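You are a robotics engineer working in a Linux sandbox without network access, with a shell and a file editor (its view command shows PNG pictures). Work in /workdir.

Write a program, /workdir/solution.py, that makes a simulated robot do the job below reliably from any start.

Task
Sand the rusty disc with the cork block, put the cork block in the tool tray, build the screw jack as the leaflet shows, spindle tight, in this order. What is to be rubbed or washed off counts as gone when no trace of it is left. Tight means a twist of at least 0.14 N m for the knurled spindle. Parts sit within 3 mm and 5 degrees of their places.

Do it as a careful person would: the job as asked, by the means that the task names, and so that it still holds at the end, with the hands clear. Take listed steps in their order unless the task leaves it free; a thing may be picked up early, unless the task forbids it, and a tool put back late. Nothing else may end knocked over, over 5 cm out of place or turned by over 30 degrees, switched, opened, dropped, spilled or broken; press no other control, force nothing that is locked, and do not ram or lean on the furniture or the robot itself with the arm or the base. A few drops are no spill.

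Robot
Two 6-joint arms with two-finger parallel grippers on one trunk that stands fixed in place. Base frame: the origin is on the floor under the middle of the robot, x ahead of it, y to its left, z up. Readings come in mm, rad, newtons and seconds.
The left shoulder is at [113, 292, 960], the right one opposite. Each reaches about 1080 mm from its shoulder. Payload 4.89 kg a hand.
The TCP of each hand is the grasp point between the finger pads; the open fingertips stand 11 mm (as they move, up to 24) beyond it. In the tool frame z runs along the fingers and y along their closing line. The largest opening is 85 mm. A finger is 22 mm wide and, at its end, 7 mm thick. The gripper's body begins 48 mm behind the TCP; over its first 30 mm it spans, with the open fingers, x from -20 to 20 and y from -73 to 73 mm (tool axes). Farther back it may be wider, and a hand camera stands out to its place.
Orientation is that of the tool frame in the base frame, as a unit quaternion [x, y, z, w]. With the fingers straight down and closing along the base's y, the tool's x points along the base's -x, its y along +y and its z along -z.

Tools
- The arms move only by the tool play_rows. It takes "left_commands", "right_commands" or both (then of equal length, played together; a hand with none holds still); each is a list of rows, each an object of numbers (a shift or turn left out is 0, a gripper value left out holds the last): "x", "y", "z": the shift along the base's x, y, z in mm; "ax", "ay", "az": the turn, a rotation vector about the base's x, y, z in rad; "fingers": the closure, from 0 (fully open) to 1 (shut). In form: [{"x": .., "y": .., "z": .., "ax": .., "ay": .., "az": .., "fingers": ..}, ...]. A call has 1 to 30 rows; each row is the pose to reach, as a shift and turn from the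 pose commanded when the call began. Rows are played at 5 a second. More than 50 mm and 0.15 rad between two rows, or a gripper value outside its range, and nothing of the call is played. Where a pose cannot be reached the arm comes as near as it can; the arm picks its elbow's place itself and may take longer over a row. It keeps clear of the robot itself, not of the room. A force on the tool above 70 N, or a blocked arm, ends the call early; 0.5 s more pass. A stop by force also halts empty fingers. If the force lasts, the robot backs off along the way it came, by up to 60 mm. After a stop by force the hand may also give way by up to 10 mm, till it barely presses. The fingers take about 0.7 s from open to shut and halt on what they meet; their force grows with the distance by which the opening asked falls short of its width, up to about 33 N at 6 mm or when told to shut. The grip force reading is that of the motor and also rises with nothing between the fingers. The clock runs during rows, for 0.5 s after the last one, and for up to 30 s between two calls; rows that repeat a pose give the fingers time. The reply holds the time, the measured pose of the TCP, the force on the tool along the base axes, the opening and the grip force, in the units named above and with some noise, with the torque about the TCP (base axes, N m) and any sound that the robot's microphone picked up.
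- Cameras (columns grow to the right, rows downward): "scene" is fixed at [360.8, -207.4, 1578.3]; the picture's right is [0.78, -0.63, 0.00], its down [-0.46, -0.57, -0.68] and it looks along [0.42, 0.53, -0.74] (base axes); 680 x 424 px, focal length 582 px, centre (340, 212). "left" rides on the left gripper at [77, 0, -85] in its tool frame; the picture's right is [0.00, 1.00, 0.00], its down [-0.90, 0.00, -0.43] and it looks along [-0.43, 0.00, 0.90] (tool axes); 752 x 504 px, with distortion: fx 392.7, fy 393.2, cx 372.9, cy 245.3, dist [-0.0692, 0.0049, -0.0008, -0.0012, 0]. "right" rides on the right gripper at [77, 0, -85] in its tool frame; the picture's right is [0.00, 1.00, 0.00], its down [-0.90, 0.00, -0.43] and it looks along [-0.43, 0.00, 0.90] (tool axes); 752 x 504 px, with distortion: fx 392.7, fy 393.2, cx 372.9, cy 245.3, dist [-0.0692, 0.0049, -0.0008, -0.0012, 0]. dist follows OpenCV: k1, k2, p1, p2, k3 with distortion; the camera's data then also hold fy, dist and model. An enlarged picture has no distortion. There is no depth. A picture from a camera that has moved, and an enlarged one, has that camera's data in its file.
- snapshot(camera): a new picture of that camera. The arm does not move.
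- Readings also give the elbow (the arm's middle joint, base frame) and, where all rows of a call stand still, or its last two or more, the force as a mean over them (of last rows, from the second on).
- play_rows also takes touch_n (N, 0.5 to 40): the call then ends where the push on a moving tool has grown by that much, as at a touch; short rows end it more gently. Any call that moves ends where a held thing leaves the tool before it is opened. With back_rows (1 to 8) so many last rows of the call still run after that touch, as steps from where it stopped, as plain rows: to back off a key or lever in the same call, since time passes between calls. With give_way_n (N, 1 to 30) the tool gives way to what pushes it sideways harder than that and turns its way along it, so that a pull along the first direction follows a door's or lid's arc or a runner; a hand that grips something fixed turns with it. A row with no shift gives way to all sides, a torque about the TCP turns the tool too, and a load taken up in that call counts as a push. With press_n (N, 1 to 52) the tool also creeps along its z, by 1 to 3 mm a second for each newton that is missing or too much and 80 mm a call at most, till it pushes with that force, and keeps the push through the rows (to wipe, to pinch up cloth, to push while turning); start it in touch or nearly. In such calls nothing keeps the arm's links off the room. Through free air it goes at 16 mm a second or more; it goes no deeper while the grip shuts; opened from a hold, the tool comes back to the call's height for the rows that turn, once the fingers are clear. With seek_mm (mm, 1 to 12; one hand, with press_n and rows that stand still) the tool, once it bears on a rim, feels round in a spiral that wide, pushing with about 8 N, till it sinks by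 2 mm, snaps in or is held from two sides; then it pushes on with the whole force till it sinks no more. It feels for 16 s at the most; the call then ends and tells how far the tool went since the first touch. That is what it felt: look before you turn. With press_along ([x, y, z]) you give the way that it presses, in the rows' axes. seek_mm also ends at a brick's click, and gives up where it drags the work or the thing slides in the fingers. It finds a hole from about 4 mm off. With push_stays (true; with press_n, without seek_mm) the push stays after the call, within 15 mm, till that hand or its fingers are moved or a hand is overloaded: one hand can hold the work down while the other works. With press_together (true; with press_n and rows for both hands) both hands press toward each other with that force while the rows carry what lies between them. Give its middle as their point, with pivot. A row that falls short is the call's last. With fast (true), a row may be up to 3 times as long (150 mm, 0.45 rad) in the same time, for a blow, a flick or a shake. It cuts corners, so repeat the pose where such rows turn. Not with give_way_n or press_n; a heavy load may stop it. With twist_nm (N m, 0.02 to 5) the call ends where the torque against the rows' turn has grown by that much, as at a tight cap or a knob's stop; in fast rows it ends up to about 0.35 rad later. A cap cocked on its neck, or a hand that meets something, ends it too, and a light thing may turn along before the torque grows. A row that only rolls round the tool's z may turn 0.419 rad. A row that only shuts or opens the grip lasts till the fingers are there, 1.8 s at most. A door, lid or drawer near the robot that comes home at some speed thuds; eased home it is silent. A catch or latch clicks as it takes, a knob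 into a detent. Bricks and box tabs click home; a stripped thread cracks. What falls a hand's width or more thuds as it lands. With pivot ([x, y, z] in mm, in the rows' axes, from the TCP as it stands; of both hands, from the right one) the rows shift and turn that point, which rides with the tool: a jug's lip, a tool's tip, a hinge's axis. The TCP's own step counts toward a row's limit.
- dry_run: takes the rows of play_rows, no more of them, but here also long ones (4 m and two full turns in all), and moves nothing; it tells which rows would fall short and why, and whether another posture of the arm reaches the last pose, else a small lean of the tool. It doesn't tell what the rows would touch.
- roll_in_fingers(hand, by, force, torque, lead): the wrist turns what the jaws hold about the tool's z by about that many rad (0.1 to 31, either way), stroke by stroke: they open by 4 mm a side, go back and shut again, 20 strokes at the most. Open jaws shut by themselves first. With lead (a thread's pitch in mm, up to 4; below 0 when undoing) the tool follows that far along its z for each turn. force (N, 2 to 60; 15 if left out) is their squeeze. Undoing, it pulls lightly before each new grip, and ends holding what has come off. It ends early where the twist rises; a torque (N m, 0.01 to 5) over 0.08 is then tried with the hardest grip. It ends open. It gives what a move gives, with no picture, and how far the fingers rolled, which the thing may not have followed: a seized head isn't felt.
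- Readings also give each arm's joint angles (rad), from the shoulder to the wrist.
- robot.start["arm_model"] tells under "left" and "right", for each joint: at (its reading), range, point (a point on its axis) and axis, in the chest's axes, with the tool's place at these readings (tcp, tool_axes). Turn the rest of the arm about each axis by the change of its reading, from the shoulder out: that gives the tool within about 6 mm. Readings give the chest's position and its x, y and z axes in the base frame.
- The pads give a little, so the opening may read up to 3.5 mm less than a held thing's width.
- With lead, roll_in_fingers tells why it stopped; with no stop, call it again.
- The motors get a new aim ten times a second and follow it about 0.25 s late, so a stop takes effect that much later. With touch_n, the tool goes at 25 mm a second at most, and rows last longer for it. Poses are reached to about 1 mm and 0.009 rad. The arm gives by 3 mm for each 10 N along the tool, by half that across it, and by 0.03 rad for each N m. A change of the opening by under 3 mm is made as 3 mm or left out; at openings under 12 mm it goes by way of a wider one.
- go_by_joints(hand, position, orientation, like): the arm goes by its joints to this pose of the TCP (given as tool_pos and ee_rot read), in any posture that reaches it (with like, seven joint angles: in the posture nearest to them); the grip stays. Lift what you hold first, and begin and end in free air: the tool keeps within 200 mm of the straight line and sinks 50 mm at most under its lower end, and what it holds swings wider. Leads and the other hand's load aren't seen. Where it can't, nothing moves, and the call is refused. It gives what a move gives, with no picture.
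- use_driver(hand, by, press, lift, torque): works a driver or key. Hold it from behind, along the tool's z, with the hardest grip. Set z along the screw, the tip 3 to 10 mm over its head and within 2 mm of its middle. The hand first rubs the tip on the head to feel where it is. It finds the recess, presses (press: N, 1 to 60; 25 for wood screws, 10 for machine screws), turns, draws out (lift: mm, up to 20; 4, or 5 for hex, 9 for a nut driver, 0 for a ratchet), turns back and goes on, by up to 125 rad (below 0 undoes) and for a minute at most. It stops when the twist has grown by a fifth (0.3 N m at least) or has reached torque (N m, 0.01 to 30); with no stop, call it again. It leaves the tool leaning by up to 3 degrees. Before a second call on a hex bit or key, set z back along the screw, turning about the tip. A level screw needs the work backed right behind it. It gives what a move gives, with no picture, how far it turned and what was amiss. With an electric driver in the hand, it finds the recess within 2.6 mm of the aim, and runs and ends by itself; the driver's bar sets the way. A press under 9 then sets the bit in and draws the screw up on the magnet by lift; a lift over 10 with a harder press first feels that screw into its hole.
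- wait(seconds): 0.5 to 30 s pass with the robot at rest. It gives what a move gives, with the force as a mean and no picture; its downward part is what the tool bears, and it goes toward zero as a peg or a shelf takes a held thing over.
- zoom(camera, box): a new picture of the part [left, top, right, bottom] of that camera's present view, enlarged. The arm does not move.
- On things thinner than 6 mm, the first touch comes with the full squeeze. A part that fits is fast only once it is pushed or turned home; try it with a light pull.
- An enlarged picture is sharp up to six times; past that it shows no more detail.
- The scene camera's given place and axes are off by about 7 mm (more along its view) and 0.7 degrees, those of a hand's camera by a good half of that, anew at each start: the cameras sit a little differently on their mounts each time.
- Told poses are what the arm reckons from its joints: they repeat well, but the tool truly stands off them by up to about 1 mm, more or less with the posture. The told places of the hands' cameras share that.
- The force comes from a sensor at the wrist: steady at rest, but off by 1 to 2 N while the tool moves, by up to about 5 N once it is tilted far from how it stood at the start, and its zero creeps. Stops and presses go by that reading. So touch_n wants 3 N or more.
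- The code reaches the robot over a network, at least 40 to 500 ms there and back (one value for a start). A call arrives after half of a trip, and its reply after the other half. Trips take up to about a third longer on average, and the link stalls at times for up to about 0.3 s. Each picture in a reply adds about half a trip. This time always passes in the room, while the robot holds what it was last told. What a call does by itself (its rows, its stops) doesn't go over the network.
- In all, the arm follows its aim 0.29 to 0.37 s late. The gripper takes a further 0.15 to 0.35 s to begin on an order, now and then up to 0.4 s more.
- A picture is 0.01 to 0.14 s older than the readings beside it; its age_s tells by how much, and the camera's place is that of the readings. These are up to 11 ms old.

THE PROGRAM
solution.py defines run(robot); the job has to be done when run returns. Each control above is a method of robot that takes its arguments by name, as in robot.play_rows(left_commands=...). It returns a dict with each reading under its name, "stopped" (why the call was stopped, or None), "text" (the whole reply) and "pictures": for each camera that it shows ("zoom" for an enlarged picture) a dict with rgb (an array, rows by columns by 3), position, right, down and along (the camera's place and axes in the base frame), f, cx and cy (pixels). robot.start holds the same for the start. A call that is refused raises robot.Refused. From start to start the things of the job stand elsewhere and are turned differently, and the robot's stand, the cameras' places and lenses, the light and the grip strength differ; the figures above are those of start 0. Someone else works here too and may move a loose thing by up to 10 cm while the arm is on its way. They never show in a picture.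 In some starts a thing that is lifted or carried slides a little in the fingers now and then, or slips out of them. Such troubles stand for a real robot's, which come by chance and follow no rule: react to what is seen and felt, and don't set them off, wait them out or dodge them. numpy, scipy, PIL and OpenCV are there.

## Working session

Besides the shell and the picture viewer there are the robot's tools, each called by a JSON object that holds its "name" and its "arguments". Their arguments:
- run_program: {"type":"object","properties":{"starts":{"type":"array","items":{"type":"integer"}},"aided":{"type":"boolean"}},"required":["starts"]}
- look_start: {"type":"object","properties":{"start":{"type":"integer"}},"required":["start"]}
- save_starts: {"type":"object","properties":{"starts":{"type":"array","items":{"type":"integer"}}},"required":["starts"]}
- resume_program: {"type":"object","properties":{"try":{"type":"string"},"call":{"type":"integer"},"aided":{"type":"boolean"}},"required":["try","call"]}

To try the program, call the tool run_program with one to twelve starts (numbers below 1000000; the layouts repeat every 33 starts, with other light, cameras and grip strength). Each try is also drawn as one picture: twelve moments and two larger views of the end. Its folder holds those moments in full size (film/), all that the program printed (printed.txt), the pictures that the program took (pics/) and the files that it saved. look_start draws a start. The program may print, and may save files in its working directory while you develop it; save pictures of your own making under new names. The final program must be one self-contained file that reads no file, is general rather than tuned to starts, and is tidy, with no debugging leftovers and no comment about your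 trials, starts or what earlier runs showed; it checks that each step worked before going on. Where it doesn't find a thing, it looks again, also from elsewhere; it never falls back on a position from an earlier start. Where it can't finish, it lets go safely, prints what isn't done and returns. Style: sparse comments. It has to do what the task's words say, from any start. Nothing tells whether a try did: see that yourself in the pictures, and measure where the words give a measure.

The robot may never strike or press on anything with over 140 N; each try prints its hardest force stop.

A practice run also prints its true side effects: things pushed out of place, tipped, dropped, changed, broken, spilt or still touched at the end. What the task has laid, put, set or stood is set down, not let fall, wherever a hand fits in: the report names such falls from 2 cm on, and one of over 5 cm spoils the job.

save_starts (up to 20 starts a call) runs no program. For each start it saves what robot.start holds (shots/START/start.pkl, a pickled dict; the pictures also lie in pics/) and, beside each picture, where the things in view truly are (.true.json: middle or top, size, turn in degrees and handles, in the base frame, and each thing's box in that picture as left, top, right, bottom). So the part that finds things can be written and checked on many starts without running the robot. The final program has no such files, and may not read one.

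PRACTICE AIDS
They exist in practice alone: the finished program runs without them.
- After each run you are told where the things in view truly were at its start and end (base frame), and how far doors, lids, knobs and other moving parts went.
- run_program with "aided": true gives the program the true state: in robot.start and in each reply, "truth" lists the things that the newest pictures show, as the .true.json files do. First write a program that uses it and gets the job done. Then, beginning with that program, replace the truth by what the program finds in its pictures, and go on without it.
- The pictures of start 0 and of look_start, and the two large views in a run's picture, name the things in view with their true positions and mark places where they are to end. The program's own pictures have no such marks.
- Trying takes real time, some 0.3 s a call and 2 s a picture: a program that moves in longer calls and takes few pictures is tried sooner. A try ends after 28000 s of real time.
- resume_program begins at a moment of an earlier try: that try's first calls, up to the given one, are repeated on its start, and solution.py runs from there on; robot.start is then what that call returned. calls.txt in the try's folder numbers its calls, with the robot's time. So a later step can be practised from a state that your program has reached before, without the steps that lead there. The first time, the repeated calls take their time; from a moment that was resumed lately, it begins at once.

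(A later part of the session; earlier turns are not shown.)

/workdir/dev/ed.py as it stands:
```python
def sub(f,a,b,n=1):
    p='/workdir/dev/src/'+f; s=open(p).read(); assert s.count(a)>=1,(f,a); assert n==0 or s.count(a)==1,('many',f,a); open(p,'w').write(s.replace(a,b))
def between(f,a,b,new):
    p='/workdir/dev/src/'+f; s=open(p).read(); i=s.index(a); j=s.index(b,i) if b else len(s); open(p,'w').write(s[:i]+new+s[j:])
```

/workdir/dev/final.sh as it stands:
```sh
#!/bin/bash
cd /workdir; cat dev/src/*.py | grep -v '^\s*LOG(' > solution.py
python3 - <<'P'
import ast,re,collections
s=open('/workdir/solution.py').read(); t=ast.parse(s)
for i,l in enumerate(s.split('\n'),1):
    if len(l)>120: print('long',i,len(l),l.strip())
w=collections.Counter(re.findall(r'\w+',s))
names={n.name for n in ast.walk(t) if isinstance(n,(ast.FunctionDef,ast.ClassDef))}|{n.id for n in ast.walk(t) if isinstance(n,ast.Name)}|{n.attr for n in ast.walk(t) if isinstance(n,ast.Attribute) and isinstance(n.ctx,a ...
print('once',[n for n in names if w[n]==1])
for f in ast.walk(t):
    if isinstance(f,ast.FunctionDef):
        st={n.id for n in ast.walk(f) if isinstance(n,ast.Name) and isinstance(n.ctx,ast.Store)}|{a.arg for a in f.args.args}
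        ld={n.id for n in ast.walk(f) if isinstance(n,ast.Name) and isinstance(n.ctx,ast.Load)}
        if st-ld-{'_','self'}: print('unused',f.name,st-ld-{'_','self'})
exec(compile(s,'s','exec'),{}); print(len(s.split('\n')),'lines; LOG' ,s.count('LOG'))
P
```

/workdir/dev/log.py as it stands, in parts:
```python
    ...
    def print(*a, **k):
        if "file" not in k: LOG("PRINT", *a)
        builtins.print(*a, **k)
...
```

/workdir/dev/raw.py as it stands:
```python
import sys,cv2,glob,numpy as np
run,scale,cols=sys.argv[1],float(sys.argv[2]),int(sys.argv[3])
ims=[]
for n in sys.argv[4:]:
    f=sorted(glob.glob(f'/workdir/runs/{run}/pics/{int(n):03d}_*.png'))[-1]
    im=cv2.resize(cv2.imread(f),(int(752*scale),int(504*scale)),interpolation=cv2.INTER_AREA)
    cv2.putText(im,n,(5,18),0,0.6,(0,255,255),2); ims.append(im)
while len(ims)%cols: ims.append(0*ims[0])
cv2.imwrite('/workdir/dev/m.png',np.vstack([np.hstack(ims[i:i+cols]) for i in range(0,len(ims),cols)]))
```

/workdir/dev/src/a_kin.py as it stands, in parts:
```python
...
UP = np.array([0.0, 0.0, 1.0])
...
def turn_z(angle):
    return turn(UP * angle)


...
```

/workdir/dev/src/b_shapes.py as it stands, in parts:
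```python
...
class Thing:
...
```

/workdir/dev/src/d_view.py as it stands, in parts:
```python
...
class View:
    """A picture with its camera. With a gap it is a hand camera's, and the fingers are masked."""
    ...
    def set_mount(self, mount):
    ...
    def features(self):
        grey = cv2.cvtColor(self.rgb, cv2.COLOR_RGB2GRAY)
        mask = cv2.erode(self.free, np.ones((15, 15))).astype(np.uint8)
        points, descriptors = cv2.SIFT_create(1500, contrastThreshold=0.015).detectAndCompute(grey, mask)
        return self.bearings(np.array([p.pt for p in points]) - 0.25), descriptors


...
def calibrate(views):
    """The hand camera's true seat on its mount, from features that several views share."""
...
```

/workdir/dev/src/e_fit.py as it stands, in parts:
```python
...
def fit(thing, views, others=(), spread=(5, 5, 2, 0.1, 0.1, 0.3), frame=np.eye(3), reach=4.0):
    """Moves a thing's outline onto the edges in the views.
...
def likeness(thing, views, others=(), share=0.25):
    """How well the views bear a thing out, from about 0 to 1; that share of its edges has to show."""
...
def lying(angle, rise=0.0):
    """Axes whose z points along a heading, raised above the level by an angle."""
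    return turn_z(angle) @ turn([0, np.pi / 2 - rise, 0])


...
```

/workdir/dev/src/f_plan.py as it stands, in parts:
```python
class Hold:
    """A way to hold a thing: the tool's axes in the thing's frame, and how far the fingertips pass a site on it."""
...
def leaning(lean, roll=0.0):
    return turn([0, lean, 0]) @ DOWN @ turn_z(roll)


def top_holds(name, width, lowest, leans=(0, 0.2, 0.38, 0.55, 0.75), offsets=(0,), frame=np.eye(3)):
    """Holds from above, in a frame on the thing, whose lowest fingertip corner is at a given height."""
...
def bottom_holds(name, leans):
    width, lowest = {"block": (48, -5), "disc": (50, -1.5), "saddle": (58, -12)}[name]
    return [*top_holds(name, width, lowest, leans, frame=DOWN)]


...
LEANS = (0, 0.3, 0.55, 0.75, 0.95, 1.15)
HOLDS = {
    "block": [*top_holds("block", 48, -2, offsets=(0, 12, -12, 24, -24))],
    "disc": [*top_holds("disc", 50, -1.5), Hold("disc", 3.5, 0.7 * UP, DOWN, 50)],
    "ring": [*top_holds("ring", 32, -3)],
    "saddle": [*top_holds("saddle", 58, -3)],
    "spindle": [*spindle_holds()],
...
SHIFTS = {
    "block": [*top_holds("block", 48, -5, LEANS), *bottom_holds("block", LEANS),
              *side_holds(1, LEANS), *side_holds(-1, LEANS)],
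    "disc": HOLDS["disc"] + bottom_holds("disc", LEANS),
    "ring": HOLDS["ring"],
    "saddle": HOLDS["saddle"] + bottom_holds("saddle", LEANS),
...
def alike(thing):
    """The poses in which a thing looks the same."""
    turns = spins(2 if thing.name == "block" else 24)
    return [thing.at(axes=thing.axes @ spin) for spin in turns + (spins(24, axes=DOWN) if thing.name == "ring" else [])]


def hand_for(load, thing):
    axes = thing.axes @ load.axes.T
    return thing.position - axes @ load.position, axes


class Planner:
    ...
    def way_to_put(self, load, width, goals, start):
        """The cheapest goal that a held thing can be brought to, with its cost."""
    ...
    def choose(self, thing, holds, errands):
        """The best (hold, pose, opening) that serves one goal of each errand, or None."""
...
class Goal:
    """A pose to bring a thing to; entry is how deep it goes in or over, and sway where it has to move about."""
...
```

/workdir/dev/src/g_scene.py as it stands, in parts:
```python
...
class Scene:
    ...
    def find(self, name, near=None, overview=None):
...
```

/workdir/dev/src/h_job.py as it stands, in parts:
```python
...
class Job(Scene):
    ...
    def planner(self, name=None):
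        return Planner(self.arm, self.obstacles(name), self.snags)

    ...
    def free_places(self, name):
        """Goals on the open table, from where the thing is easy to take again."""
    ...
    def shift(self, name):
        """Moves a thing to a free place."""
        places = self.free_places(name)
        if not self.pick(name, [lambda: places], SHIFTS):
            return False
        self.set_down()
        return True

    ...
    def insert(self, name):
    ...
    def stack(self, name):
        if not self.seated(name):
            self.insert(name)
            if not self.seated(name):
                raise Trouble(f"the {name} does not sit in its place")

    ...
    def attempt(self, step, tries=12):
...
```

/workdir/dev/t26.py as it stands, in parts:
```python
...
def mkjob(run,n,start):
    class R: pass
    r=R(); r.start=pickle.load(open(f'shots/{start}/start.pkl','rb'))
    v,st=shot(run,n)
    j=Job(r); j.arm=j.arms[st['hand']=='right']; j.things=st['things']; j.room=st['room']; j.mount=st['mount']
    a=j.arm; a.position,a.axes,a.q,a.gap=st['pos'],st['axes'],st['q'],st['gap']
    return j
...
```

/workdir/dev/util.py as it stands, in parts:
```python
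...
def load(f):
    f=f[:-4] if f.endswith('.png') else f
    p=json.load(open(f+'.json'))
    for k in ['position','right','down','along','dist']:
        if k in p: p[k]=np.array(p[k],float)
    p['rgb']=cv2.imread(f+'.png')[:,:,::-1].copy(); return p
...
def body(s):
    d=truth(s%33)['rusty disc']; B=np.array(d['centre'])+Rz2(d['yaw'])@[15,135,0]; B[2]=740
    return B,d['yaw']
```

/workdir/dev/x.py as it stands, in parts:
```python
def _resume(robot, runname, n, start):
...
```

View /workdir/dev/m.png

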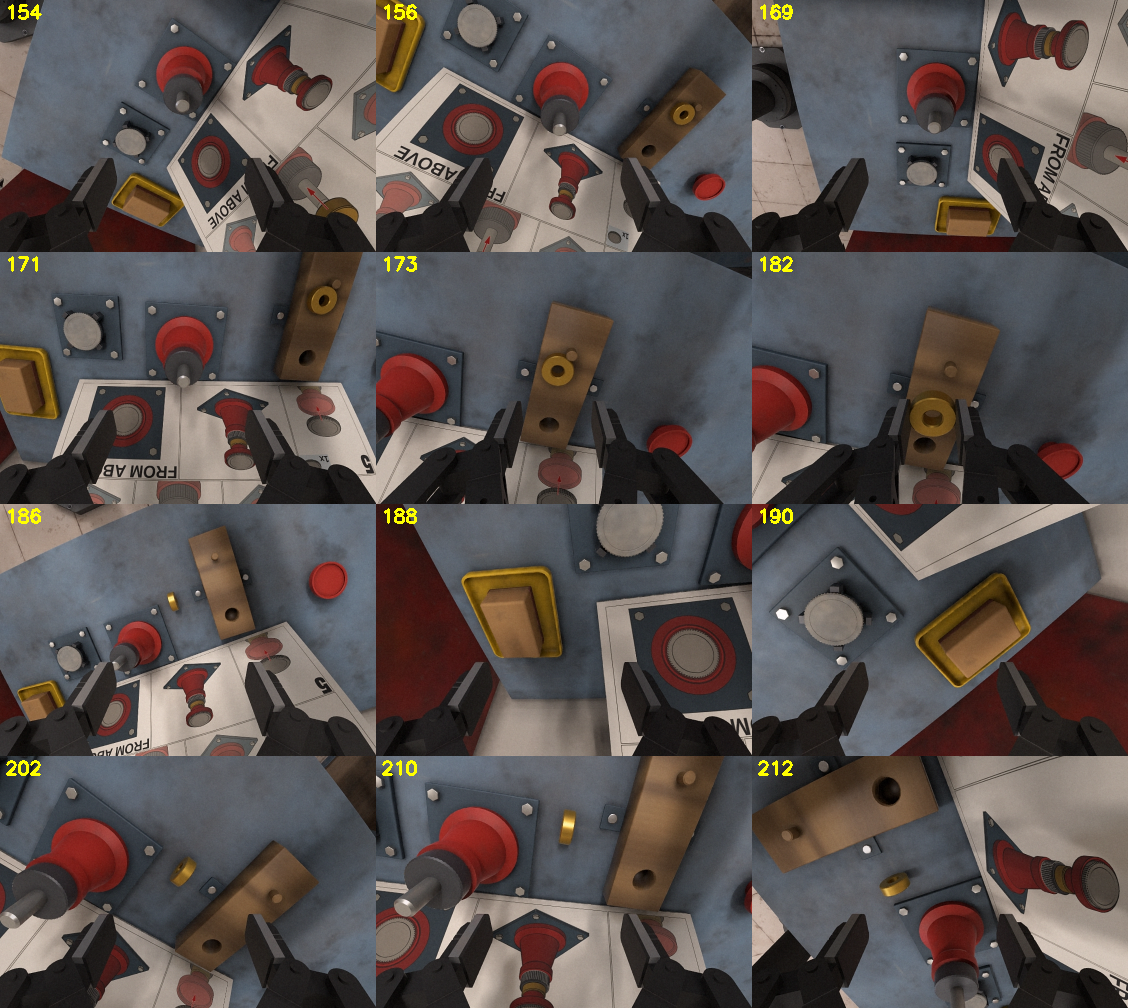

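```bash
cd /workdir; cat dev/src/f_plan.py; cat dev/res.py; cat dev/log.py; cat dev/mk.sh
```

```text
class Hold:
    """A way to hold a thing: the tool's axes in the thing's frame, and how far the fingertips pass a site on it."""

    def __init__(self, name, cost, site, axes, width, bite=0.0):
        tcp = site + axes[:, 2] * (bite - fingertip(width))
        self.cost, self.width, self.load = cost, width, Thing(name, -tcp @ axes, axes.T)


def leaning(lean, roll=0.0):
    return turn([0, lean, 0]) @ DOWN @ turn_z(roll)


def top_holds(name, width, lowest, leans=(0, 0.2, 0.38, 0.55, 0.75), offsets=(0,), frame=np.eye(3)):
    """Holds from above, in a frame on the thing, whose lowest fingertip corner is at a given height."""
    for lean, side, offset in product(leans, (1, -1), offsets):
        axes = leaning(side * lean)
        corner = [offset + side * np.interp(lean, (0, 0.2, 0.55, 1.1), (11, 6, 3, -3)), 0, lowest]
        site = corner + 11 * side * axes[:, 0]
        if lean or side > 0:
            yield Hold(name, 4 * lean + abs(offset) / 15, frame @ site, frame @ axes, width)


def spindle_holds():
    for lean, roll in product((0.78, 0.6, 0.95, 1.13, 0.43), (0, np.pi)):
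        yield Hold("spindle", 2 * abs(lean - 0.8) + roll / 3, 0 * UP, leaning(-lean, roll), 40, 11)
    yield from top_holds("spindle", 40, -5)


def spindle_shifts():
    """Holds that only serve to move the lying spindle out of a tight spot."""
    for roll in (0, np.pi):
        yield Hold("spindle", 0, 0 * UP, leaning(-np.pi / 2, roll), 40, 11)
        yield Hold("spindle", 1, 21 * UP, leaning(-np.pi / 2, roll), 12, 8)
        yield Hold("spindle", 0.5, 0 * UP, leaning(-np.pi / 2, roll + np.pi / 2), 16, -11.5)
        yield Hold("spindle", 1, 2.5 * UP, leaning(-np.pi / 2, roll + np.pi / 2), 67, 8)


def side_holds(side, leans):
    return [*top_holds("block", 32, -5, leans, frame=turn([side * np.pi / 2, 0, 0]))]


def bottom_holds(name, leans):
    width, lowest = {"block": (48, -5), "disc": (50, -1.5), "saddle": (58, -12)}[name]
    return [*top_holds(name, width, lowest, leans, frame=DOWN)]


# The holds for the job's own steps, and those for moving a thing to a free place.
LEANS = (0, 0.3, 0.55, 0.75, 0.95, 1.15)
HOLDS = {
    "block": [*top_holds("block", 48, -2, offsets=(0, 12, -12, 24, -24))],
    "disc": [*top_holds("disc", 50, -1.5), Hold("disc", 3.5, 0.7 * UP, DOWN, 50)],
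    "ring": [*top_holds("ring", 32, -3)],
    "saddle": [*top_holds("saddle", 58, -3)],
    "spindle": [*spindle_holds()],
}
SHIFTS = {
    "block": [*top_holds("block", 48, -5, LEANS), *bottom_holds("block", LEANS),
              *side_holds(1, LEANS), *side_holds(-1, LEANS)],
    "disc": HOLDS["disc"] + bottom_holds("disc", LEANS),
    "ring": HOLDS["ring"],
    "saddle": HOLDS["saddle"] + bottom_holds("saddle", LEANS),
    "spindle": [*spindle_shifts(), *top_holds("spindle", 40, -5)],
}

# How a thing may be left on the table: its height, axes and cost, and the holds that are to take it next.
# One that lies the wrong way up is turned over by way of its edge, or first moved to where there is room for that.
LAYS = {
    "block": [(16, np.eye(3), 0, HOLDS["block"][:1]),
              (40, lying(0), 6, [*top_holds("block", 48, -5, [0.75])]),
              (16, DOWN, 14, bottom_holds("block", [0.75])[:1]),
              *[(24, turn([-side * np.pi / 2, 0, 0]), 14, side_holds(side, [0.75])[:1]) for side in (1, -1)]],
    "disc": [(3.5, np.eye(3), 0, HOLDS["disc"][:1]),
             (25, lying(0), 6, [*top_holds("disc", 50, -1.5, [0.75])]),
             (3.5, DOWN, 14, bottom_holds("disc", [0.75])[:1])],
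    "ring": [(5.5, np.eye(3), 0, HOLDS["ring"][:1])],
    "saddle": [(14, np.eye(3), 0, HOLDS["saddle"][:1]),
               (25.8, lying(0, 0.37), 6, [*top_holds("saddle", 58, -3, [0.75])]),
               (28.2, lying(0, 0.15), 7, [*top_holds("saddle", 58, -3, [0.75])]),
               (14, DOWN, 14, bottom_holds("saddle", [0.95])[:1])],
    "spindle": [(20, lying(0), 0, HOLDS["spindle"][:1]),
                (31, np.eye(3), 8, [*top_holds("spindle", 40, -5, [0])])],
}
STANDOFF = 70.0


def alike(thing):
    """The poses in which a thing looks the same."""
    turns = spins(2 if thing.name == "block" else 24)
    return [thing.at(axes=thing.axes @ spin) for spin in turns + (spins(24, axes=DOWN) if thing.name == "ring" else [])]


def hand_for(load, thing):
    axes = thing.axes @ load.axes.T
    return thing.position - axes @ load.position, axes


class Planner:
    """Weighs holds and goals by reach and room among things; snags are hand poses at which a grasp failed."""

    def __init__(self, arm, things, snags=()):
        self.arm, self.things, self.snags = arm, things, snags

    def room(self, position, axes, gap, load=None, more=()):
        q = self.arm.kinematics.joints(position, axes, 0.06)
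        return -np.inf if q is None else clearance(self.arm.spheres(q, gap, load), [*self.things, *more])

    def effort(self, position, axes, start):
        q = self.arm.kinematics.joints(position, axes, 0.06) if axes[2, 2] < -0.3 else None
        if q is None:
            return np.inf, None
        return 0.12 * abs(q - start).max() + 3 * max(0.6 - q[2], 0) + 2 * max(abs(q[4] - np.pi / 2) - 0.7, 0), q

    def ways_to_take(self, thing, hold):
        for pose in alike(thing):
            position, axes = hand_for(hold.load, pose)
            cost, q = self.effort(position, axes, self.arm.q)
            if q is None or self.room(position, axes, hold.width) < 0.8:
                continue
            cost += 3 * sum(np.linalg.norm(position - p) < 15 and abs(axes[:, 1] @ a[:, 1]) > 0.85
                            for p, a in self.snags)
            for slack in (16, 10, 6):
                gap = min(hold.width + slack, OPEN)
                way = [position - back * axes[:, 2] for back in (0, 12, 30, 50, STANDOFF)]
                if all(self.room(p, axes, gap, more=[thing]) > 0.8 for p in way):
                    ease = min(self.room(position + up * UP, axes, gap) for up in (5, 25, 50))
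                    if ease > 0.8:
                        cost += max(6 - ease, 0) / 4 + max(15 - self.room(way[-1], axes, gap), 0) / 8
                        yield cost + 3 * abs(axes[2, 1]) + (16 - slack) / 8, q, pose, gap
                        break

    def way_to_put(self, load, width, goals, start):
        """The cheapest goal that a held thing can be brought to, with its cost."""
        options = [(goal.cost + self.effort(*hand_for(load, goal.pose), start)[0], goal) for goal in goals]
        best = (np.inf, None)
        for cost, goal in sorted(options, key=first):
            if cost >= best[0]:
                break
            position, axes = hand_for(load, goal.pose)
            above, carried = position + (goal.entry + 28) * UP, None if goal.entry else load
            places = [above, *(position + 4 * UP + goal.pose.axes @ shift for shift in goal.sway)]
            if all(self.room(p, axes, gap, carried) > 2 for p in places for gap in (width, width + 12)):
                cost += max(12 - self.room(above, axes, width, carried), 0) / 6
                best = min(best, (cost, goal), key=first)
        return best

    def choose(self, thing, holds, errands):
        """The best (hold, pose, opening) that serves one goal of each errand, or None."""
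        best = (np.inf, None)
        for hold in sorted(holds, key=lambda hold: hold.cost):
            if hold.cost > best[0]:
                break
            ways = list(self.ways_to_take(thing, hold))
            if ways:
                cost, q, pose, gap = min(ways, key=first)
                cost += hold.cost + sum(self.way_to_put(hold.load, hold.width, goals, q)[0] for goals in errands)
                best = min(best, (cost, (hold, pose, gap)), key=first)
        return best[1]

    def way_to_drag(self, thing, shifts):
        """The first of the shifts by which the shut fingertips can draw a thing, with the hand's pose on its top."""
        column = thing.position + np.outer(np.arange(45, -5, -0.5), UP)
        top, tips, poses = column[np.argmax(thing.distance(column) < 0)], hand_spheres(0)[:, :3], []
        for lean, toward, yaw in product((0.1, 0.35, 0.6, 0.8), range(0, 360, 45), range(0, 360, 20)):
            axes = tool_axes(np.radians(yaw), lean, np.radians(toward))
            position = top - axes @ tips[np.argmin(tips @ axes[2])]
            if all(self.room(position + up * UP, axes, 0) > 3 for up in (-2, 15, 40)):
                poses.append((position, axes))
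        for shift, (position, axes) in product(shifts, poses):
            if all(self.room(position + part * shift + up * UP, axes, 0) > 3
                   for part, up in ((1, -2), (1, 40), (0.3, -2), (0.6, -2))):
                return shift, position, axes
        return None


class Goal:
    """A pose to bring a thing to; entry is how deep it goes in or over, and sway where it has to move about."""

    def __init__(self, pose, entry=0.0, cost=0.0, sway=((0, 0, 0),)):
        self.pose, self.entry, self.cost, self.sway = pose, entry, cost, sway


def _resume(robot, runname, n, start):
    import pickle
    st0 = pickle.load(open(f"/workdir/shots/{start}/start.pkl", "rb"))
    for k in ("arm_model",):
        if k not in robot.start: robot.start[k] = st0[k]
    p, st = pickle.load(open(f"/workdir/runs/{runname}/s/{n:03d}.pkl", "rb"))
    job = Job(robot)
    job.arm = job.arms[st["hand"] == "right"]
    job.mount, job.width, job.cast = st["mount"], st["width"], st.get("cast", job.cast)
    job.things = {k: Thing(*v) for k, v in st["things"].items()}
    job.room = [Thing(*v, sh) for v, sh in zip(st["room"], (ROOM, LEAFLET))]
    job.load = st["load"] and Thing(*st["load"])
    return job


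def LOG(*a):
    def f(x):
        if isinstance(x, np.ndarray): return np.array2string(x, precision=2, suppress_small=True)
        if isinstance(x, float): return f"{x:.2f}"
        return str(x)
    for name in ("log.txt", "trace.txt"):
        with open(name, "a") as o: print(f"[{NCALL[0]}]", *map(f, a), file=o)
NCALL = [0]
JOBS = []
_run = run
_init = Job.__init__
def _init2(self, robot):
    _init(self, robot); JOBS.append(self)
Job.__init__ = _init2
def _state():
    j = JOBS[0]
    t = lambda x: x and (x.name, x.position, x.axes)
    return dict(things={n: t(x) for n, x in j.things.items()}, room=[t(x) for x in j.room], load=t(j.load), mount=j.mount, cast=j.cast,
                hand=j.arm.hand, pos=j.arm.position, axes=j.arm.axes, q=j.arm.q, gap=j.arm.gap, width=j.width)
def run(robot):
    import traceback, builtins, pickle, os, time
    os.makedirs("s", exist_ok=True)
    t0 = time.process_time()
    class P:
        def __getattr__(s, k):
            v = getattr(robot, k)
            if k in ("start", "Refused"): return v
            def g(*a, **kw):
                NCALL[0] += 1
                r = v(*a, **kw)
                h = JOBS[0].arm.hand
                with open("trace.txt", "a") as o:
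                    print(f"[{NCALL[0]}]", k, {a: (len(b) if a.endswith("commands") else b) for a, b in kw.items()}, f"cpu {time.process_time()-t0:.0f}",
                          *[r.get(x) for x in ("t", h + "_tool_pos", h + "_contact_force", h + "_ft_torque", h + "_finger_gap", "sound") if x in r],
                          [l for l in r["text"].split("\n") if l.startswith(("stopped", "sound", "heard", "felt", "note"))] or "", file=o)
                if r.get("pictures") and k in ("snapshot", "zoom"):
                    p = dict(next(iter(r["pictures"].values()))); rgb = np.asarray(p.pop("rgb"), np.uint8)
                    cv2.imwrite(f"s/{NCALL[0]:03d}.png", rgb[..., ::-1])
                    pickle.dump((p, _state()), open(f"s/{NCALL[0]:03d}.pkl", "wb"))
                return r
            return g
    global print
    def print(*a, **k):
        if "file" not in k: LOG("PRINT", *a)
        builtins.print(*a, **k)
    try: _run(P())
    except Exception:
        LOG(traceback.format_exc()); builtins.print(traceback.format_exc()[-500:])
    LOG("cpu", time.process_time() - t0)
#!/bin/bash
cd /workdir; cat dev/src/*.py dev/log.py $1 > solution.py; python3 -c "import ast;ast.parse(open('solution.py').read())"
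```

```bash
cd /workdir; python3 dev/raw.py 037_start310 0.4 4 231 238 240 248 276 781 788 811 818 820 827 829 835 837 846 848
```

```text
(no output)
```

View /workdir/dev/m.png

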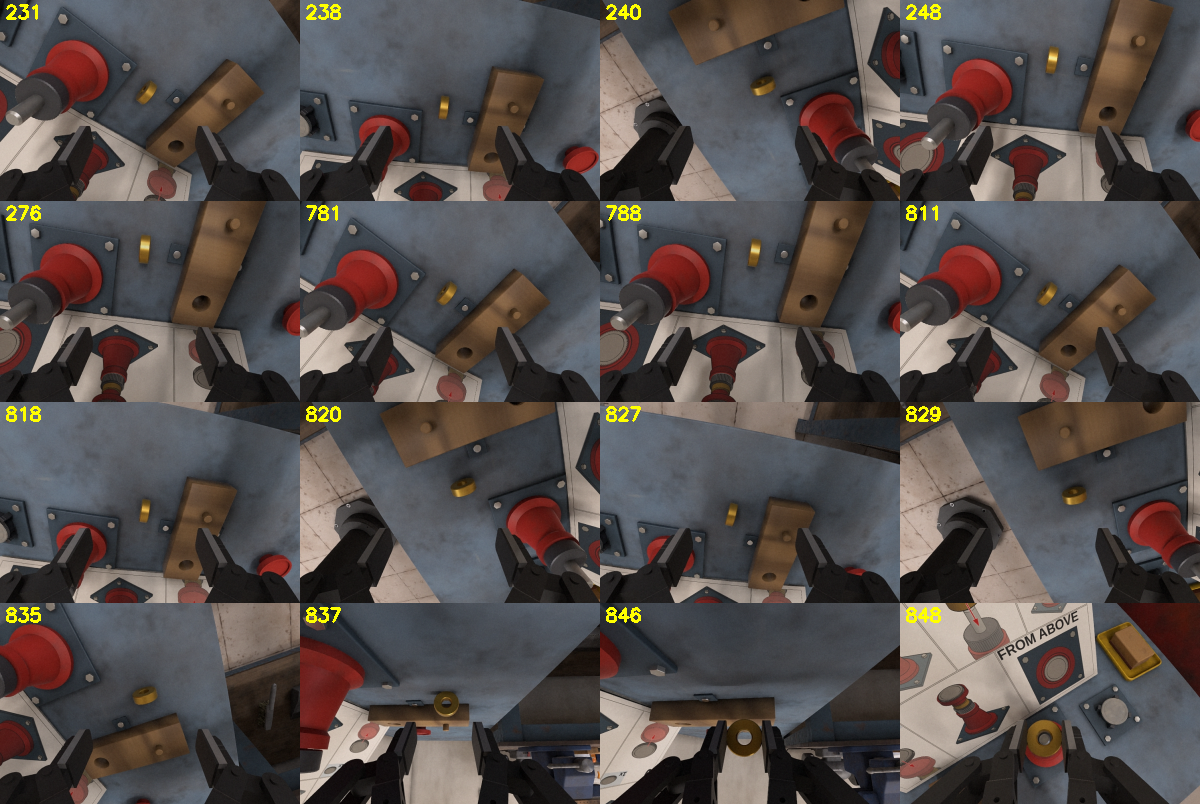

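```bash
cd /workdir/dev; python3 - <<'E'
from ed import *
sub('f_plan.py','''# The holds for the job's own steps,''','''def edge_holds(name, diameter, thickness):
    """Holds for a flat, round thing that stands on its edge: by its rim and by its faces."""
    return [Hold(name, 4, 0 * UP, leaning(np.pi / 2), diameter, 8),
            Hold(name, 4, 0 * UP, leaning(np.pi / 2, np.pi / 2), thickness)]


# The holds for the job's own steps,''')
sub('f_plan.py','''    "disc": HOLDS["disc"] + bottom_holds("disc", LEANS),
    "ring": HOLDS["ring"],
''','''    "disc": HOLDS["disc"] + bottom_holds("disc", LEANS) + edge_holds("disc", 50, 7),
    "ring": HOLDS["ring"] + edge_holds("ring", 32, 11),
''')
sub('f_plan.py','''    "ring": [(5.5, np.eye(3), 0, HOLDS["ring"][:1])],
''','''    "ring": [(5.5, np.eye(3), 0, HOLDS["ring"][:1]),
             (16, lying(0), 6, [*top_holds("ring", 32, -3, [0.75])])],
''')
E
cd ..; grep -n "pick ring" runs/034_start244/log.txt; cat > dev/t46.py <<'E'
import sys; sys.path.insert(0,'dev')
from t26 import *
import re
n=int(re.search(r'\[(\d+)\] pick ring',open('runs/034_start244/log.txt').read()).group(1))
j=mkjob('034_start244',n,13)
P=[load(f'runs/037_start310/pics/{k}_left.png') for k in (202,210,212)]
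p=util.tri([(P[0],368,230),(P[1],383,142),(P[2],284,256)]); print(p)
ring=Thing('ring',np.r_[p[:2],756],lying(np.pi/2)); j.things['ring']=ring
seat=j.seat('ring'); goals=[Goal(p,28) for p in alike(seat)]
t=time.time(); print(j.planner('ring').choose(ring,HOLDS['ring'],[goals]),time.time()-t)
for name,h in (('ring',16),('disc',25)):
    keep=dict(j.things); j.things.pop('ring'); th=Thing(name,np.r_[p[:2],740+h],lying(np.pi/2)); j.things[name]=th
    t=time.time(); places=j.free_places(name); print(len(places),time.time()-t)
    r=j.planner(name).choose(th,SHIFTS[name],[places]); print(time.time()-t)
    if r:
        hold,pose,gap=r; print(name,hold.cost,hold.width,gap,hand_for(hold.load,pose))
        c,g=j.planner(name).way_to_put(hold.load,hold.width,places,j.arm.q); print(c,g.pose.position,g.pose.axis,hand_for(hold.load,g.pose)[1][:,2])
    j.things=keep
E
python3 dev/t46.py
```

```text
69:[142] pick ring cost 0.00 gap 48 z [ 0. -0. -1.] at [793.66 421.52 773.37] [-0.  0.  1.]
76:[161] pick ring cost 0.00 gap 48 z [ 0.  0. -1.] at [846.62 335.91 744.67] [-0. -0.  1.]
[830.04 343.39 753.01]
(<S.Hold object at 0x7f5f053eadb0>, <S.Thing object at 0x7f5f0540aa50>, 48) 0.058763742446899414
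160 2.1819663047790527
2.3148770332336426
ring 3.0 32 48 (array([830.04, 364.84, 764.56]), array([[-0.  , -1.  , -0.  ],
       [-0.68,  0.  , -0.73],
       [ 0.73,  0.  , -0.68]]))
0.41036934972544004 [734.8  330.4  744.99] [0. 0. 1.] [ 0.59  0.34 -0.73]
240 2.826354503631592
2.8954644203186035
disc 3.0 50 66 (array([830.04, 364.64, 771.98]), array([[-0.  , -1.  , -0.  ],
       [-0.68,  0.  , -0.73],
       [ 0.73,  0.  , -0.68]]))
0.41546177926337824 [734.8  330.4  742.99] [0. 0. 1.] [ 0.59  0.34 -0.73]
```

```bash
cd /workdir; cat >> dev/t46.py <<'E'
print('edge only')
for name,h in (('ring',16),('disc',25)):
  for k in (-1,-2):
    keep=dict(j.things); j.things.pop('ring'); th=Thing(name,np.r_[p[:2],740+h],lying(np.pi/2)); j.things[name]=th
    places=j.free_places(name)
    r=j.planner(name).choose(th,[SHIFTS[name][k]],[places])
    if r:
        hold,pose,gap=r; print(name,hold.cost,hold.width,gap,hand_for(hold.load,pose)[0],hand_for(hold.load,pose)[1][:,2])
        c,g=j.planner(name).way_to_put(hold.load,hold.width,places,j.arm.q); print('   ',c,g.pose.position,g.pose.axis,hand_for(hold.load,g.pose)[1][:,2])
    else: print(name,k,None)
    j.things=keep
for dx,dy,a in product((-4,0,4),(-3,0,3),(-.1,0,.1)):
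    th=Thing('ring',np.r_[p[:2]+[dx,dy],755.5],lying(np.pi/2+a)); j.things['ring']=th
    print(int(j.planner('ring').choose(th,HOLDS['ring'],[goals]) is not None),end='')
E
python3 dev/t46.py | tail -12; dev/mk.sh
```

```text
240 2.905630588531494
2.9741480350494385
disc 3.0 50 66 (array([830.04, 364.64, 771.98]), array([[-0.  , -1.  , -0.  ],
       [-0.68,  0.  , -0.73],
       [ 0.73,  0.  , -0.68]]))
0.41546177926337824 [734.8  330.4  742.99] [0. 0. 1.] [ 0.59  0.34 -0.73]
edge only
ring -1 None
ring -2 None
disc -1 None
disc -2 None
111010000111010000111010000
```

{"name": "run_program", "arguments": {"starts": [305,310]}}

```text
start 305: the program ran to its end; ended at 656 s after 235 calls; force stops 0; side effects: none; picture: runs/040_start305/film.png
truly, at the start (base frame, mm): cork block middle [729.0, -242.0, 756.0], turned -171.0 degrees; rusty disc middle [764.0, -374.0, 763.0], turned -45.0 degrees; tool tray top [612.0, -367.0, 744.0], turned -129.0 degrees; thrust ring middle [923.0, -102.0, 773.0], turned -135.0 degrees; jack saddle middle [992.0, -39.0, 754.0], turned -62.0 degrees; knurled spindle middle [957.0, -213.0, 760.0], turned 113.0 degrees; tool tray middle [612.0, -367.0, 747.0], turned -129.0 degrees; middle left small parts cabinet drawer middle [576.0, -817.0, 1105.0], slid to 0.0 (shut 0.0, open 125.0); bottom left small parts cabinet drawer middle [576.0, -817.0, 1008.0], slid to 0.0 (shut 0.0, open 125.0); top tool cabinet drawer middle [332.0, -756.0, 872.0], slid to 0.0 (shut 0.0, open 375.0)
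truly, at the end (base frame, mm): cork block middle [618.0, -367.0, 760.0], turned 141.0 degrees; rusty disc middle [870.0, -289.0, 871.0], turned -60.0 degrees; tool tray top [612.0, -367.0, 744.0], turned -129.0 degrees; thrust ring middle [870.0, -290.0, 838.0], turned -120.0 degrees; jack saddle middle [870.0, -289.0, 857.0], turned -122.0 degrees; knurled spindle middle [870.0, -290.0, 826.0], turned 133.0 degrees; jack leaflet middle [1009.0, -395.0, 873.0], turned -137.0 degrees; tool tray middle [612.0, -367.0, 747.0], turned -129.0 degrees
truly, parts that move: middle left small parts cabinet drawer slides from 0 (shut) to 125 (open) mm: 0 at the start, 0 to 0 on the way, 0 at the end; bottom left small parts cabinet drawer slides from 0 (shut) to 125 (open) mm: 0 at the start, 0 to 0 on the way, 0 at the end; top tool cabinet drawer slides from 0 (shut) to 375 (open) mm: 0 at the start, 0 to 0 on the way, 0 at the end; vice screw bar turns from 0 (shut) to 200 (open) degrees: 0 at the start, 0 to 0 on the way, 0 at the end; vice jaw slides from 0 (shut) to 80 (open) mm: 0 at the start, 0 to 0 on the way, 0 at the end
The job is done.

start 310: the program ran to its end; ended at 600 s after 222 calls; force stops 0; side effects: none; picture: runs/040_start310/film.png
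truly, at the start (base frame, mm): cork block middle [754.0, 228.0, 756.0], turned 104.0 degrees; rusty disc middle [854.0, 124.0, 764.0], turned 0.0 degrees; tool tray top [949.0, 6.0, 744.0], turned -92.0 degrees; thrust ring middle [794.0, 421.0, 773.0], turned -95.0 degrees; jack saddle middle [866.0, 594.0, 754.0], turned 6.0 degrees; knurled spindle middle [726.0, 340.0, 760.0], turned -42.0 degrees; vice screw bar middle [480.0, 535.0, 846.0], turned to 0.0 degrees (shut 0.0, open 200.0); vice jaw middle [480.0, 610.0, 870.0], slid to 0.0 (shut 0.0, open 80.0)
truly, at the end (base frame, mm): cork block middle [946.0, 7.0, 760.0], turned -2.0 degrees; rusty disc middle [870.0, 260.0, 871.0], turned 16.0 degrees; tool tray top [949.0, 6.0, 744.0], turned -92.0 degrees; thrust ring middle [870.0, 260.0, 838.0], turned -123.0 degrees; jack saddle middle [870.0, 260.0, 857.0], turned -5.0 degrees; knurled spindle middle [870.0, 260.0, 826.0], turned 121.0 degrees; jack leaflet middle [1022.0, 314.0, 873.0], turned -87.0 degrees; vice screw bar middle [480.0, 535.0, 846.0], turned to 0.0 degrees (shut 0.0, open 200.0); tool tray middle [949.0, 6.0, 747.0], turned -92.0 degrees
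truly, parts that move: vice screw bar turns from 0 (shut) to 200 (open) degrees: 0 at the start, 0 to 0 on the way, 0 at the end; vice jaw slides from 0 (shut) to 80 (open) mm: 0 at the start, 0 to 0 on the way, 0 at the end; bottom left small parts cabinet drawer slides from 0 (shut) to 125 (open) mm: 0 at the start, 0 to 0 on the way, 0 at the end; middle left small parts cabinet drawer slides from 0 (shut) to 125 (open) mm: 0 at the start, 0 to 0 on the way, 0 at the end
The job is done.
```

```bash
cd /workdir/dev; python3 - <<'E'
from ed import *
sub('f_plan.py','''leaning(np.pi / 2), diameter, 8),''','''leaning(-np.pi / 2), diameter, 8),''')
sub('f_plan.py','''leaning(np.pi / 2, np.pi / 2), thickness)]''','''leaning(-np.pi / 2, np.pi / 2), thickness)]''')
between('f_plan.py','def edge_holds','# The holds for the job','''def edge_holds(name, diameter, thickness):
    """Holds for a flat, round thing that stands on its edge: by its rim and by its faces."""
    for roll in (0, np.pi):
        yield Hold(name, 4, 0 * UP, leaning(-np.pi / 2, roll), diameter, 8)
        yield Hold(name, 5, 0 * UP, leaning(-np.pi / 2, roll + np.pi / 2), thickness)


''')
sub('f_plan.py','''HOLDS["disc"] + bottom_holds("disc", LEANS) + edge_holds("disc", 50, 7),''','''[*HOLDS["disc"], *bottom_holds("disc", LEANS), *edge_holds("disc", 50, 7)],''')
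sub('f_plan.py','''HOLDS["ring"] + edge_holds("ring", 32, 11),''','''[*HOLDS["ring"], *edge_holds("ring", 32, 11)],''')
sub('f_plan.py','''HOLDS["saddle"] + bottom_holds("saddle", LEANS),''','''[*HOLDS["saddle"], *bottom_holds("saddle", LEANS)],''')
E
cd ..; python3 dev/t46.py | tail -10; sed -n 158,175p runs/037_start310/calls.txt; grep -n -E "pick ring|inhand ring" runs/040_start310/log.txt
```

```text
0.41546177926337824 [734.8  330.4  742.99] [0. 0. 1.] [ 0.59  0.34 -0.73]
edge only
ring 5 11 27 [830.04 343.39 779.99] [ 0.  0. -1.]
    6.276375879196607 [734.8  330.4  755.49] [-0.5  -0.87  0.  ] [ 0.  0. -1.]
ring 4 32 48 [830.04 343.39 771.17] [ 0.  0. -1.]
    6.335651916615493 [734.78 305.4  755.49] [-0.5   0.87  0.  ] [ 0.  0. -1.]
disc -1 None
disc 4 50 66 [830.04 343.39 777.85] [ 0.  0. -1.]
    6.296450970773105 [734.8  330.4  764.49] [-1.  0.  0.] [ 0.  0. -1.]
111010000111010000111010000158 474.5 s play_rows
159 474.7 s snapshot
160 477.1 s play_rows
161 477.3 s snapshot
162 481.0 s play_rows
163 484.2 s play_rows
164 484.5 s snapshot
165 489.8 s play_rows
166 490.0 s snapshot
167 494.1 s play_rows
168 494.3 s snapshot
169 499.4 s play_rows
170 501.7 s play_rows
171 506.9 s play_rows
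172 512.4 s play_rows
173 515.0 s play_rows
174 516.5 s play_rows
175 516.7 s snapshot
66:[141] pick ring cost 0.00 gap 48 z [ 0.  0. -1.] at [793.76 421.04 770.21] [-0. -0.  1.]
67:[149] inhand ring 0.80 [0.3  0.32 0.25] [ 0.5 -0.3 -1.3] -1.15
68:[151] inhand ring 0.85 [0.4  0.18 0.17] [ 0.91 -0.15 -1.55] -0.77
```

```bash
cd /workdir; cat dev/res.py > dev/x.py; cat >> dev/x.py <<'E'
def _run(robot):
    job = _resume(robot, "040_start310", 141, 13)
    job.sanded = job.tight = True
    job.things.pop("ring")
    job.find("ring", np.array([830., 343, 756]))
    allh = SHIFTS["ring"]
    for w in (11, 32):
        SHIFTS["ring"] = [h for h in allh[-4:] if h.width == w]
        print(w, job.attempt(lambda: print(job.shift("ring")), 3), job.things["ring"].position, job.things["ring"].axis)
    SHIFTS["ring"] = allh
    print(job.attempt(lambda: job.stack("ring")))
E
dev/mk.sh dev/x.py
```

```text
(no output)
```

{"name": "resume_program", "arguments": {"try": "037_start310", "call": 168}}

```text
start 310: the program ran to its end; ended at 679 s after 92 calls; force stops 0; side effects: none; picture: runs/041_start310/film.png
truly, at the start (base frame, mm): cork block middle [754.0, 228.0, 756.0], turned 104.0 degrees; rusty disc middle [854.0, 124.0, 764.0], turned 0.0 degrees; tool tray top [949.0, 6.0, 744.0], turned -92.0 degrees; thrust ring middle [794.0, 421.0, 773.0], turned -95.0 degrees; jack saddle middle [866.0, 594.0, 754.0], turned 6.0 degrees; knurled spindle middle [726.0, 340.0, 760.0], turned -42.0 degrees; vice screw bar middle [480.0, 535.0, 846.0], turned to 0.0 degrees (shut 0.0, open 200.0); vice jaw middle [480.0, 610.0, 870.0], slid to 0.0 (shut 0.0, open 80.0)
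truly, at the end (base frame, mm): cork block middle [947.0, 7.0, 760.0], turned -2.0 degrees; rusty disc middle [855.0, 126.0, 764.0], turned 0.0 degrees; tool tray top [949.0, 6.0, 744.0], turned -92.0 degrees; thrust ring middle [870.0, 260.0, 838.0], turned -28.0 degrees; jack saddle middle [866.0, 594.0, 754.0], turned 6.0 degrees; knurled spindle middle [870.0, 260.0, 826.0], turned 121.0 degrees; jack leaflet middle [1022.0, 314.0, 873.0], turned -87.0 degrees; tool tray middle [949.0, 6.0, 747.0], turned -92.0 degrees
truly, parts that move: vice screw bar turns from 0 (shut) to 200 (open) degrees: 0 at the start, 0 to 0 on the way, 0 at the end; vice jaw slides from 0 (shut) to 80 (open) mm: 0 at the start, 0 to 0 on the way, 0 at the end; bottom left small parts cabinet drawer slides from 0 (shut) to 125 (open) mm: 0 at the start, 0 to 0 on the way, 0 at the end; middle left small parts cabinet drawer slides from 0 (shut) to 125 (open) mm: 0 at the start, 0 to 0 on the way, 0 at the end
True
11 True [745.16083529 330.49068378 753.2223737 ] [-0.00285558  0.99988597  0.01482868]
True
32 True [732.44329647 329.20223383 753.0535269 ] [-0.00456702 -0.99992984 -0.01092961]
True
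```

```bash
cd /workdir; cut -c1-200 runs/041_start310/log.txt; grep -E "body|holder" runs/040_start310/log.txt | head -4 | cut -c1-300; for d in runs/036_* runs/040_* runs/034_*; do grep -m1 -o -E "found body \[[^]]*\]" $d/log.txt; done | awk '{printf "%s ", $NF}'
```

```text
[2] find ring 0.37 [997.56  40.18 745.94] [-0.03  0.08  1.  ]
[6] examine ring 0.33 [1000.96   35.65  753.39] [ 3.41 -4.52  7.44] [-0.65 -0.03  0.76]
[6] find ring 0.00 None None
[6] find ring 0.67 [942.62  52.56 758.7 ] [-0.79  0.    0.62]
[10] examine ring 0.30 [953.26  45.11 756.24] [10.64 -7.46 -2.47] [-0.84  0.01  0.55]
[17] find ring 0.23 [898.59  37.4  747.31] [-0.1  -0.05  0.99]
[17] find ring 0.00 None None
[17] find ring 0.65 [818.35 344.46 753.05] [-1.  0.  0.]
[21] examine ring 0.60 [818.53 344.33 753.53] [ 0.18 -0.13  0.48] [-1.  0.  0.]
[23] update ring 0.53 [-0.27  0.58  0.  ]
[23] pick ring cost 5 gap 27 z [-0.26  0.01 -0.97] at [818.26 344.92 753.49] [0.01 1.   0.  ]
[31] inhand ring 0.50 [0.11 0.57 1.  ] [ 1.03 -0.03  0.13] -4.60
[33] inhand ring 0.63 [0.05 0.26 0.04] [-0.19  0.12 -0.42] -0.08
[33] lower ring shift [0. 0. 0.] z [-0.08  0.   -1.  ]
[38] touch [0.08 0.71 0.07]
[44] examine ring 0.66 [745.16 330.49 753.22] [10.82 -0.18 -0.24] [-1.    0.    0.01]
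[44] PRINT True
[44] PRINT 11 True [745.16 330.49 753.22] [-0.    1.    0.01]
[46] update ring 0.66 [-0.08  0.35 -0.  ]
[46] pick ring cost 4 gap 48 z [-0.    0.02 -1.  ] at [745.09 330.84 753.22] [-0.01  1.    0.02]
[54] inhand ring 0.81 [0.02 0.11 0.02] [ 0.16 -0.14 -0.01] 0.02
[56] inhand ring 0.80 [0.01 0.05 0.05] [ 0.06 -0.07  0.  ] 0.12
[56] lower ring shift [0. 0. 0.] z [ 0.  0. -1.]
[61] touch [-0.2   0.32 -0.06]
[67] examine ring 0.66 [732.42 329.32 753.24] [-1.88 -0.88 -0.08] [-1.    0.01 -0.01]
[67] PRINT True
[67] PRINT 32 True [732.44 329.2  753.05] [-0.   -1.   -0.01]
[69] update ring 0.67 [0.12 2.24 0.  ]
[69] pick ring cost 3.00 gap 48 z [ 0.    0.74 -0.67] at [732.57 331.45 753.05] [-0.   -1.   -0.01]
[77] inhand ring 0.75 [0.05 0.66 0.51] [ 0.77 -0.    0.76] 2.33
[79] inhand ring 0.71 [0.3  0.43 0.73] [ 1.31 -0.06 -0.74] 3.34
[79] lower ring shift [0. 0. 0.] z [ 0.66 -0.17 -0.73]
[84] touch [ 0.38  0.52 26.78]
[85] seek [1.27 1.1  0.65]
[86] inhand ring 0.70 [0.32 0.58 1.13] [-0.03 -0.09  1.71] 5.16
[92] examine ring 0.89 [870.05 259.75 835.44] [-1.96  0.17  0.94] [ 0.06 -0.01  1.  ]
[92] seated? ring [-0.34  1.17  0.15] 0.00
[92] PRINT True
[92] cpu 22.31
[26] body 0.82 [869.51 260.11 737.36] [ 3.84 -3.38 -4.76 -1.13  0.97 -0.54]
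[26] holder 0.82 [854.79 125.23 737.24] [ 3.84 -3.38 -4.76 -1.13  0.97 -0.54]
[30] found body [869.5 260.1 737.4] holder [854.8 125.2 737.2] disc [854.1 125.  760.7] rack [813.9 429.9 737. ] tray [946.2   7.4 737.4] block [753.1 227.5 753. ] saddle [864.8 594.  750.4] ring [793.2 421.1 770.2] spindle [727.6 338.5 756.7]
[116] update body 0.84 [ 0.84 -1.45  0.03]
739.1] 739.1] 741.7] 739.8] ] 740.5] ] 738.6] 739.6] 738.6] 739.6] 738.9] 740.3] 737.4] 739.8] 739.5] 739.4] 739.4] 739.4] 740.4] 739.5] ] 741.8] 740.8] 739.9] 740.4] 
```

```bash
cd /workdir; grep -E "touch|seated" runs/040_start310/log.txt | cut -c1-120; cat > dev/t47.py <<'E'
import sys; sys.path.insert(0,'dev')
from S import *
for run in sys.argv[1:]:
    s=int(run.split('start')[1]); B,yaw=util.body(s)
    fs=[f for f in sorted(glob.glob(f'runs/{run}/pics/*.png')) if '/000_' not in f][:12]
    V=[View(load(f),85) for f in fs]
    for label,sel in (('all',V),('no far',V[4:]),('close',V[7:])):
        m=calibrate(sel)
        for v in V: v.set_mount(m)
        b=fit(Thing('body',B,turn_z(np.radians(yaw))),V[4:],(),(3,3,3,1e-4,1e-4,.1))
        print(run,label,m,b.position-B,round(likeness(b,V[4:]),2),[len(v.features[0]) for v in sel] if label=='all' else '')
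E
python3 dev/t47.py 037_start310 040_start310 040_start305 036_start1253
```

```text
[49] touch [0.38 0.12 2.89]
[62] touch [ 0.19 -0.4   1.7 ]
[74] touch [-0.76  0.2   4.6 ]
[97] touch [-0.14  0.54  0.42]
[121] touch [ 0.39 -0.39  1.23]
[139] seated? spindle [-0.51  1.47 -0.17] 0.00
[156] touch [ 0.43  0.14 -0.37]
[162] seated? ring [-0.29 -0.33  0.81] 0.00
[179] touch [ 0.29  0.24 -0.31]
[185] seated? saddle [ 0.23 -0.28  0.07] 0.00
[202] touch [ 0.22 -0.05  1.56]
[208] seated? disc [-0.23  0.06  0.07] 0.00
[220] seated? disc [-0.3  -0.09  0.04] 0.00
037_start310 all [ 3.99 -3.08 -5.73 -1.33  0.6  -0.06] [ 0.41  1.11 -1.53] 0.82 [1097, 1308, 1124, 1194, 911, 961, 1245, 952, 862, 917, 1090, 870]
037_start310 no far [ 4.02 -3.23 -4.93 -1.    0.69 -0.9 ] [ 0.34  1.09 -2.17] 0.82 
037_start310 close [ 4.44 -3.7  -1.04 -1.71 -1.    2.44] [ 0.45  0.49 -2.95] 0.76 
040_start310 all [ 3.85 -3.41 -4.77 -1.14  0.98 -0.57] [ 0.52  1.12 -2.68] 0.82 [1254, 1253, 1014, 1237, 897, 972, 1225, 955, 894, 879, 1070, 868]
040_start310 no far [ 4.14 -3.44 -4.34 -1.1   0.24 -0.95] [ 0.5   1.   -2.72] 0.82 
040_start310 close [  5.48   2.37 -40.16  -2.68  -0.83  -0.81] [ 0.12  0.21 -0.73] 0.22 
040_start305 all [ 3.41 -1.86 -2.23 -1.1  -0.78  1.2 ] [-0.02 -0.31  0.23] 0.83 [1231, 1271, 1271, 1253, 1126, 1203, 1259, 945, 1215, 869, 1132, 937]
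040_start305 no far [ 3.38 -2.08 -1.94 -1.4  -0.65  0.9 ] [-0.03 -0.3   0.07] 0.83 
040_start305 close [ 3.51 -2.07 -1.57 -1.14 -0.81  0.34] [-0.02 -0.26 -0.19] 0.83 
036_start1253 all [ 1.76  2.51  3.28 -0.67 -0.16  3.05] [ 0.54 -0.88  1.69] 0.79 [1155, 1294, 1169, 1201, 1072, 1129, 1179, 1142, 1257, 1159, 1135, 1121]
036_start1253 no far [ 1.81  2.67  3.38 -0.58 -0.34  3.56] [ 0.56 -0.95  1.91] 0.79 
036_start1253 close [ 2.52  3.31 -0.85 -1.19 -1.39  2.37] [ 0.51 -0.55  3.95] 0.75 
```

```bash
cd /workdir; dev/final.sh; sed -n 318,368p solution.py; grep -n -i -E "open\(|pickle|trial|debug|earlier|truth|print\(" solution.py
```

```text
once ['property', 'enumerate', 'getattr', 'bool', 'super', 'dict']
1672 lines; LOG 0
    weight = 2


class Unseen(Trouble):
    """A search of the whole bench did not show a thing."""
    weight = 3


def tool_axes(yaw, lean=0.0, toward=0.0):
    """Fingers down with the camera looking along yaw, then tipped so that they point toward a heading."""
    return turn(-lean * level(toward + np.pi / 2)) @ turn_z(yaw) @ DOWN


class Arm:
    def __init__(self, robot, hand):
        self.robot, self.hand = robot, hand
        self.kinematics = Kinematics(robot.start["arm_model"][hand], np.array(robot.start["chest position"]))
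        self.note(robot.start)

    def note(self, reply):
        self.position = np.array(reply[self.hand + "_tool_pos"])
        self.axes = Rotation.from_quat(reply[self.hand + "_ee_rot"]).as_matrix()
        self.q = np.array(reply[self.hand + "_joint angles"])[JOINTS]
        self.gap = reply[self.hand + "_finger_gap"]
        return reply

    def play(self, poses, gap=None, **options):
        rows = []
        for position, axes in poses:
            values = [*(position - self.position), *turn_between(self.axes, axes)]
            rows.append(dict(zip(("x", "y", "z", "ax", "ay", "az"), map(float, values))))
            if gap is not None:
                rows[-1]["fingers"] = float(np.clip(1 - gap / OPEN, 0, 1))
        reply = self.note(self.robot.play_rows(**{self.hand + "_commands": rows}, **options))
        return reply["stopped"] or ("the arm cannot reach there" if "out of reach" in reply["text"] else None)

    def line(self, position, axes=None, step=10.0, rest=0, touch_n=20):
        """A short, slow move that ends at a touch; gives why it was stopped, if it was."""
        axes = self.axes if axes is None else axes
        shift, rotation = position - self.position, turn_between(self.axes, axes)
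        count = min(int(max(np.linalg.norm(shift) / step, np.linalg.norm(rotation) / 0.1)) + 1, 30 - rest)
        parts = np.r_[np.arange(1, count + 1) / count, np.ones(rest)]
        return self.play([(self.position + t * shift, turn(t * rotation) @ self.axes) for t in parts], touch_n=touch_n)

    def settle(self, position, axes):
        for _ in range(3):
            if np.linalg.norm(position - self.position) < 0.2 and np.linalg.norm(turn_between(self.axes, axes)) < 0.003:
                break
            self.line(position, axes, rest=1)

    def grip(self, gap):
1635:                print("Setback:", trouble)
1671:    print("Not done: " + "; ".join(title for title, _ in steps) if steps else "The job is done.")
```

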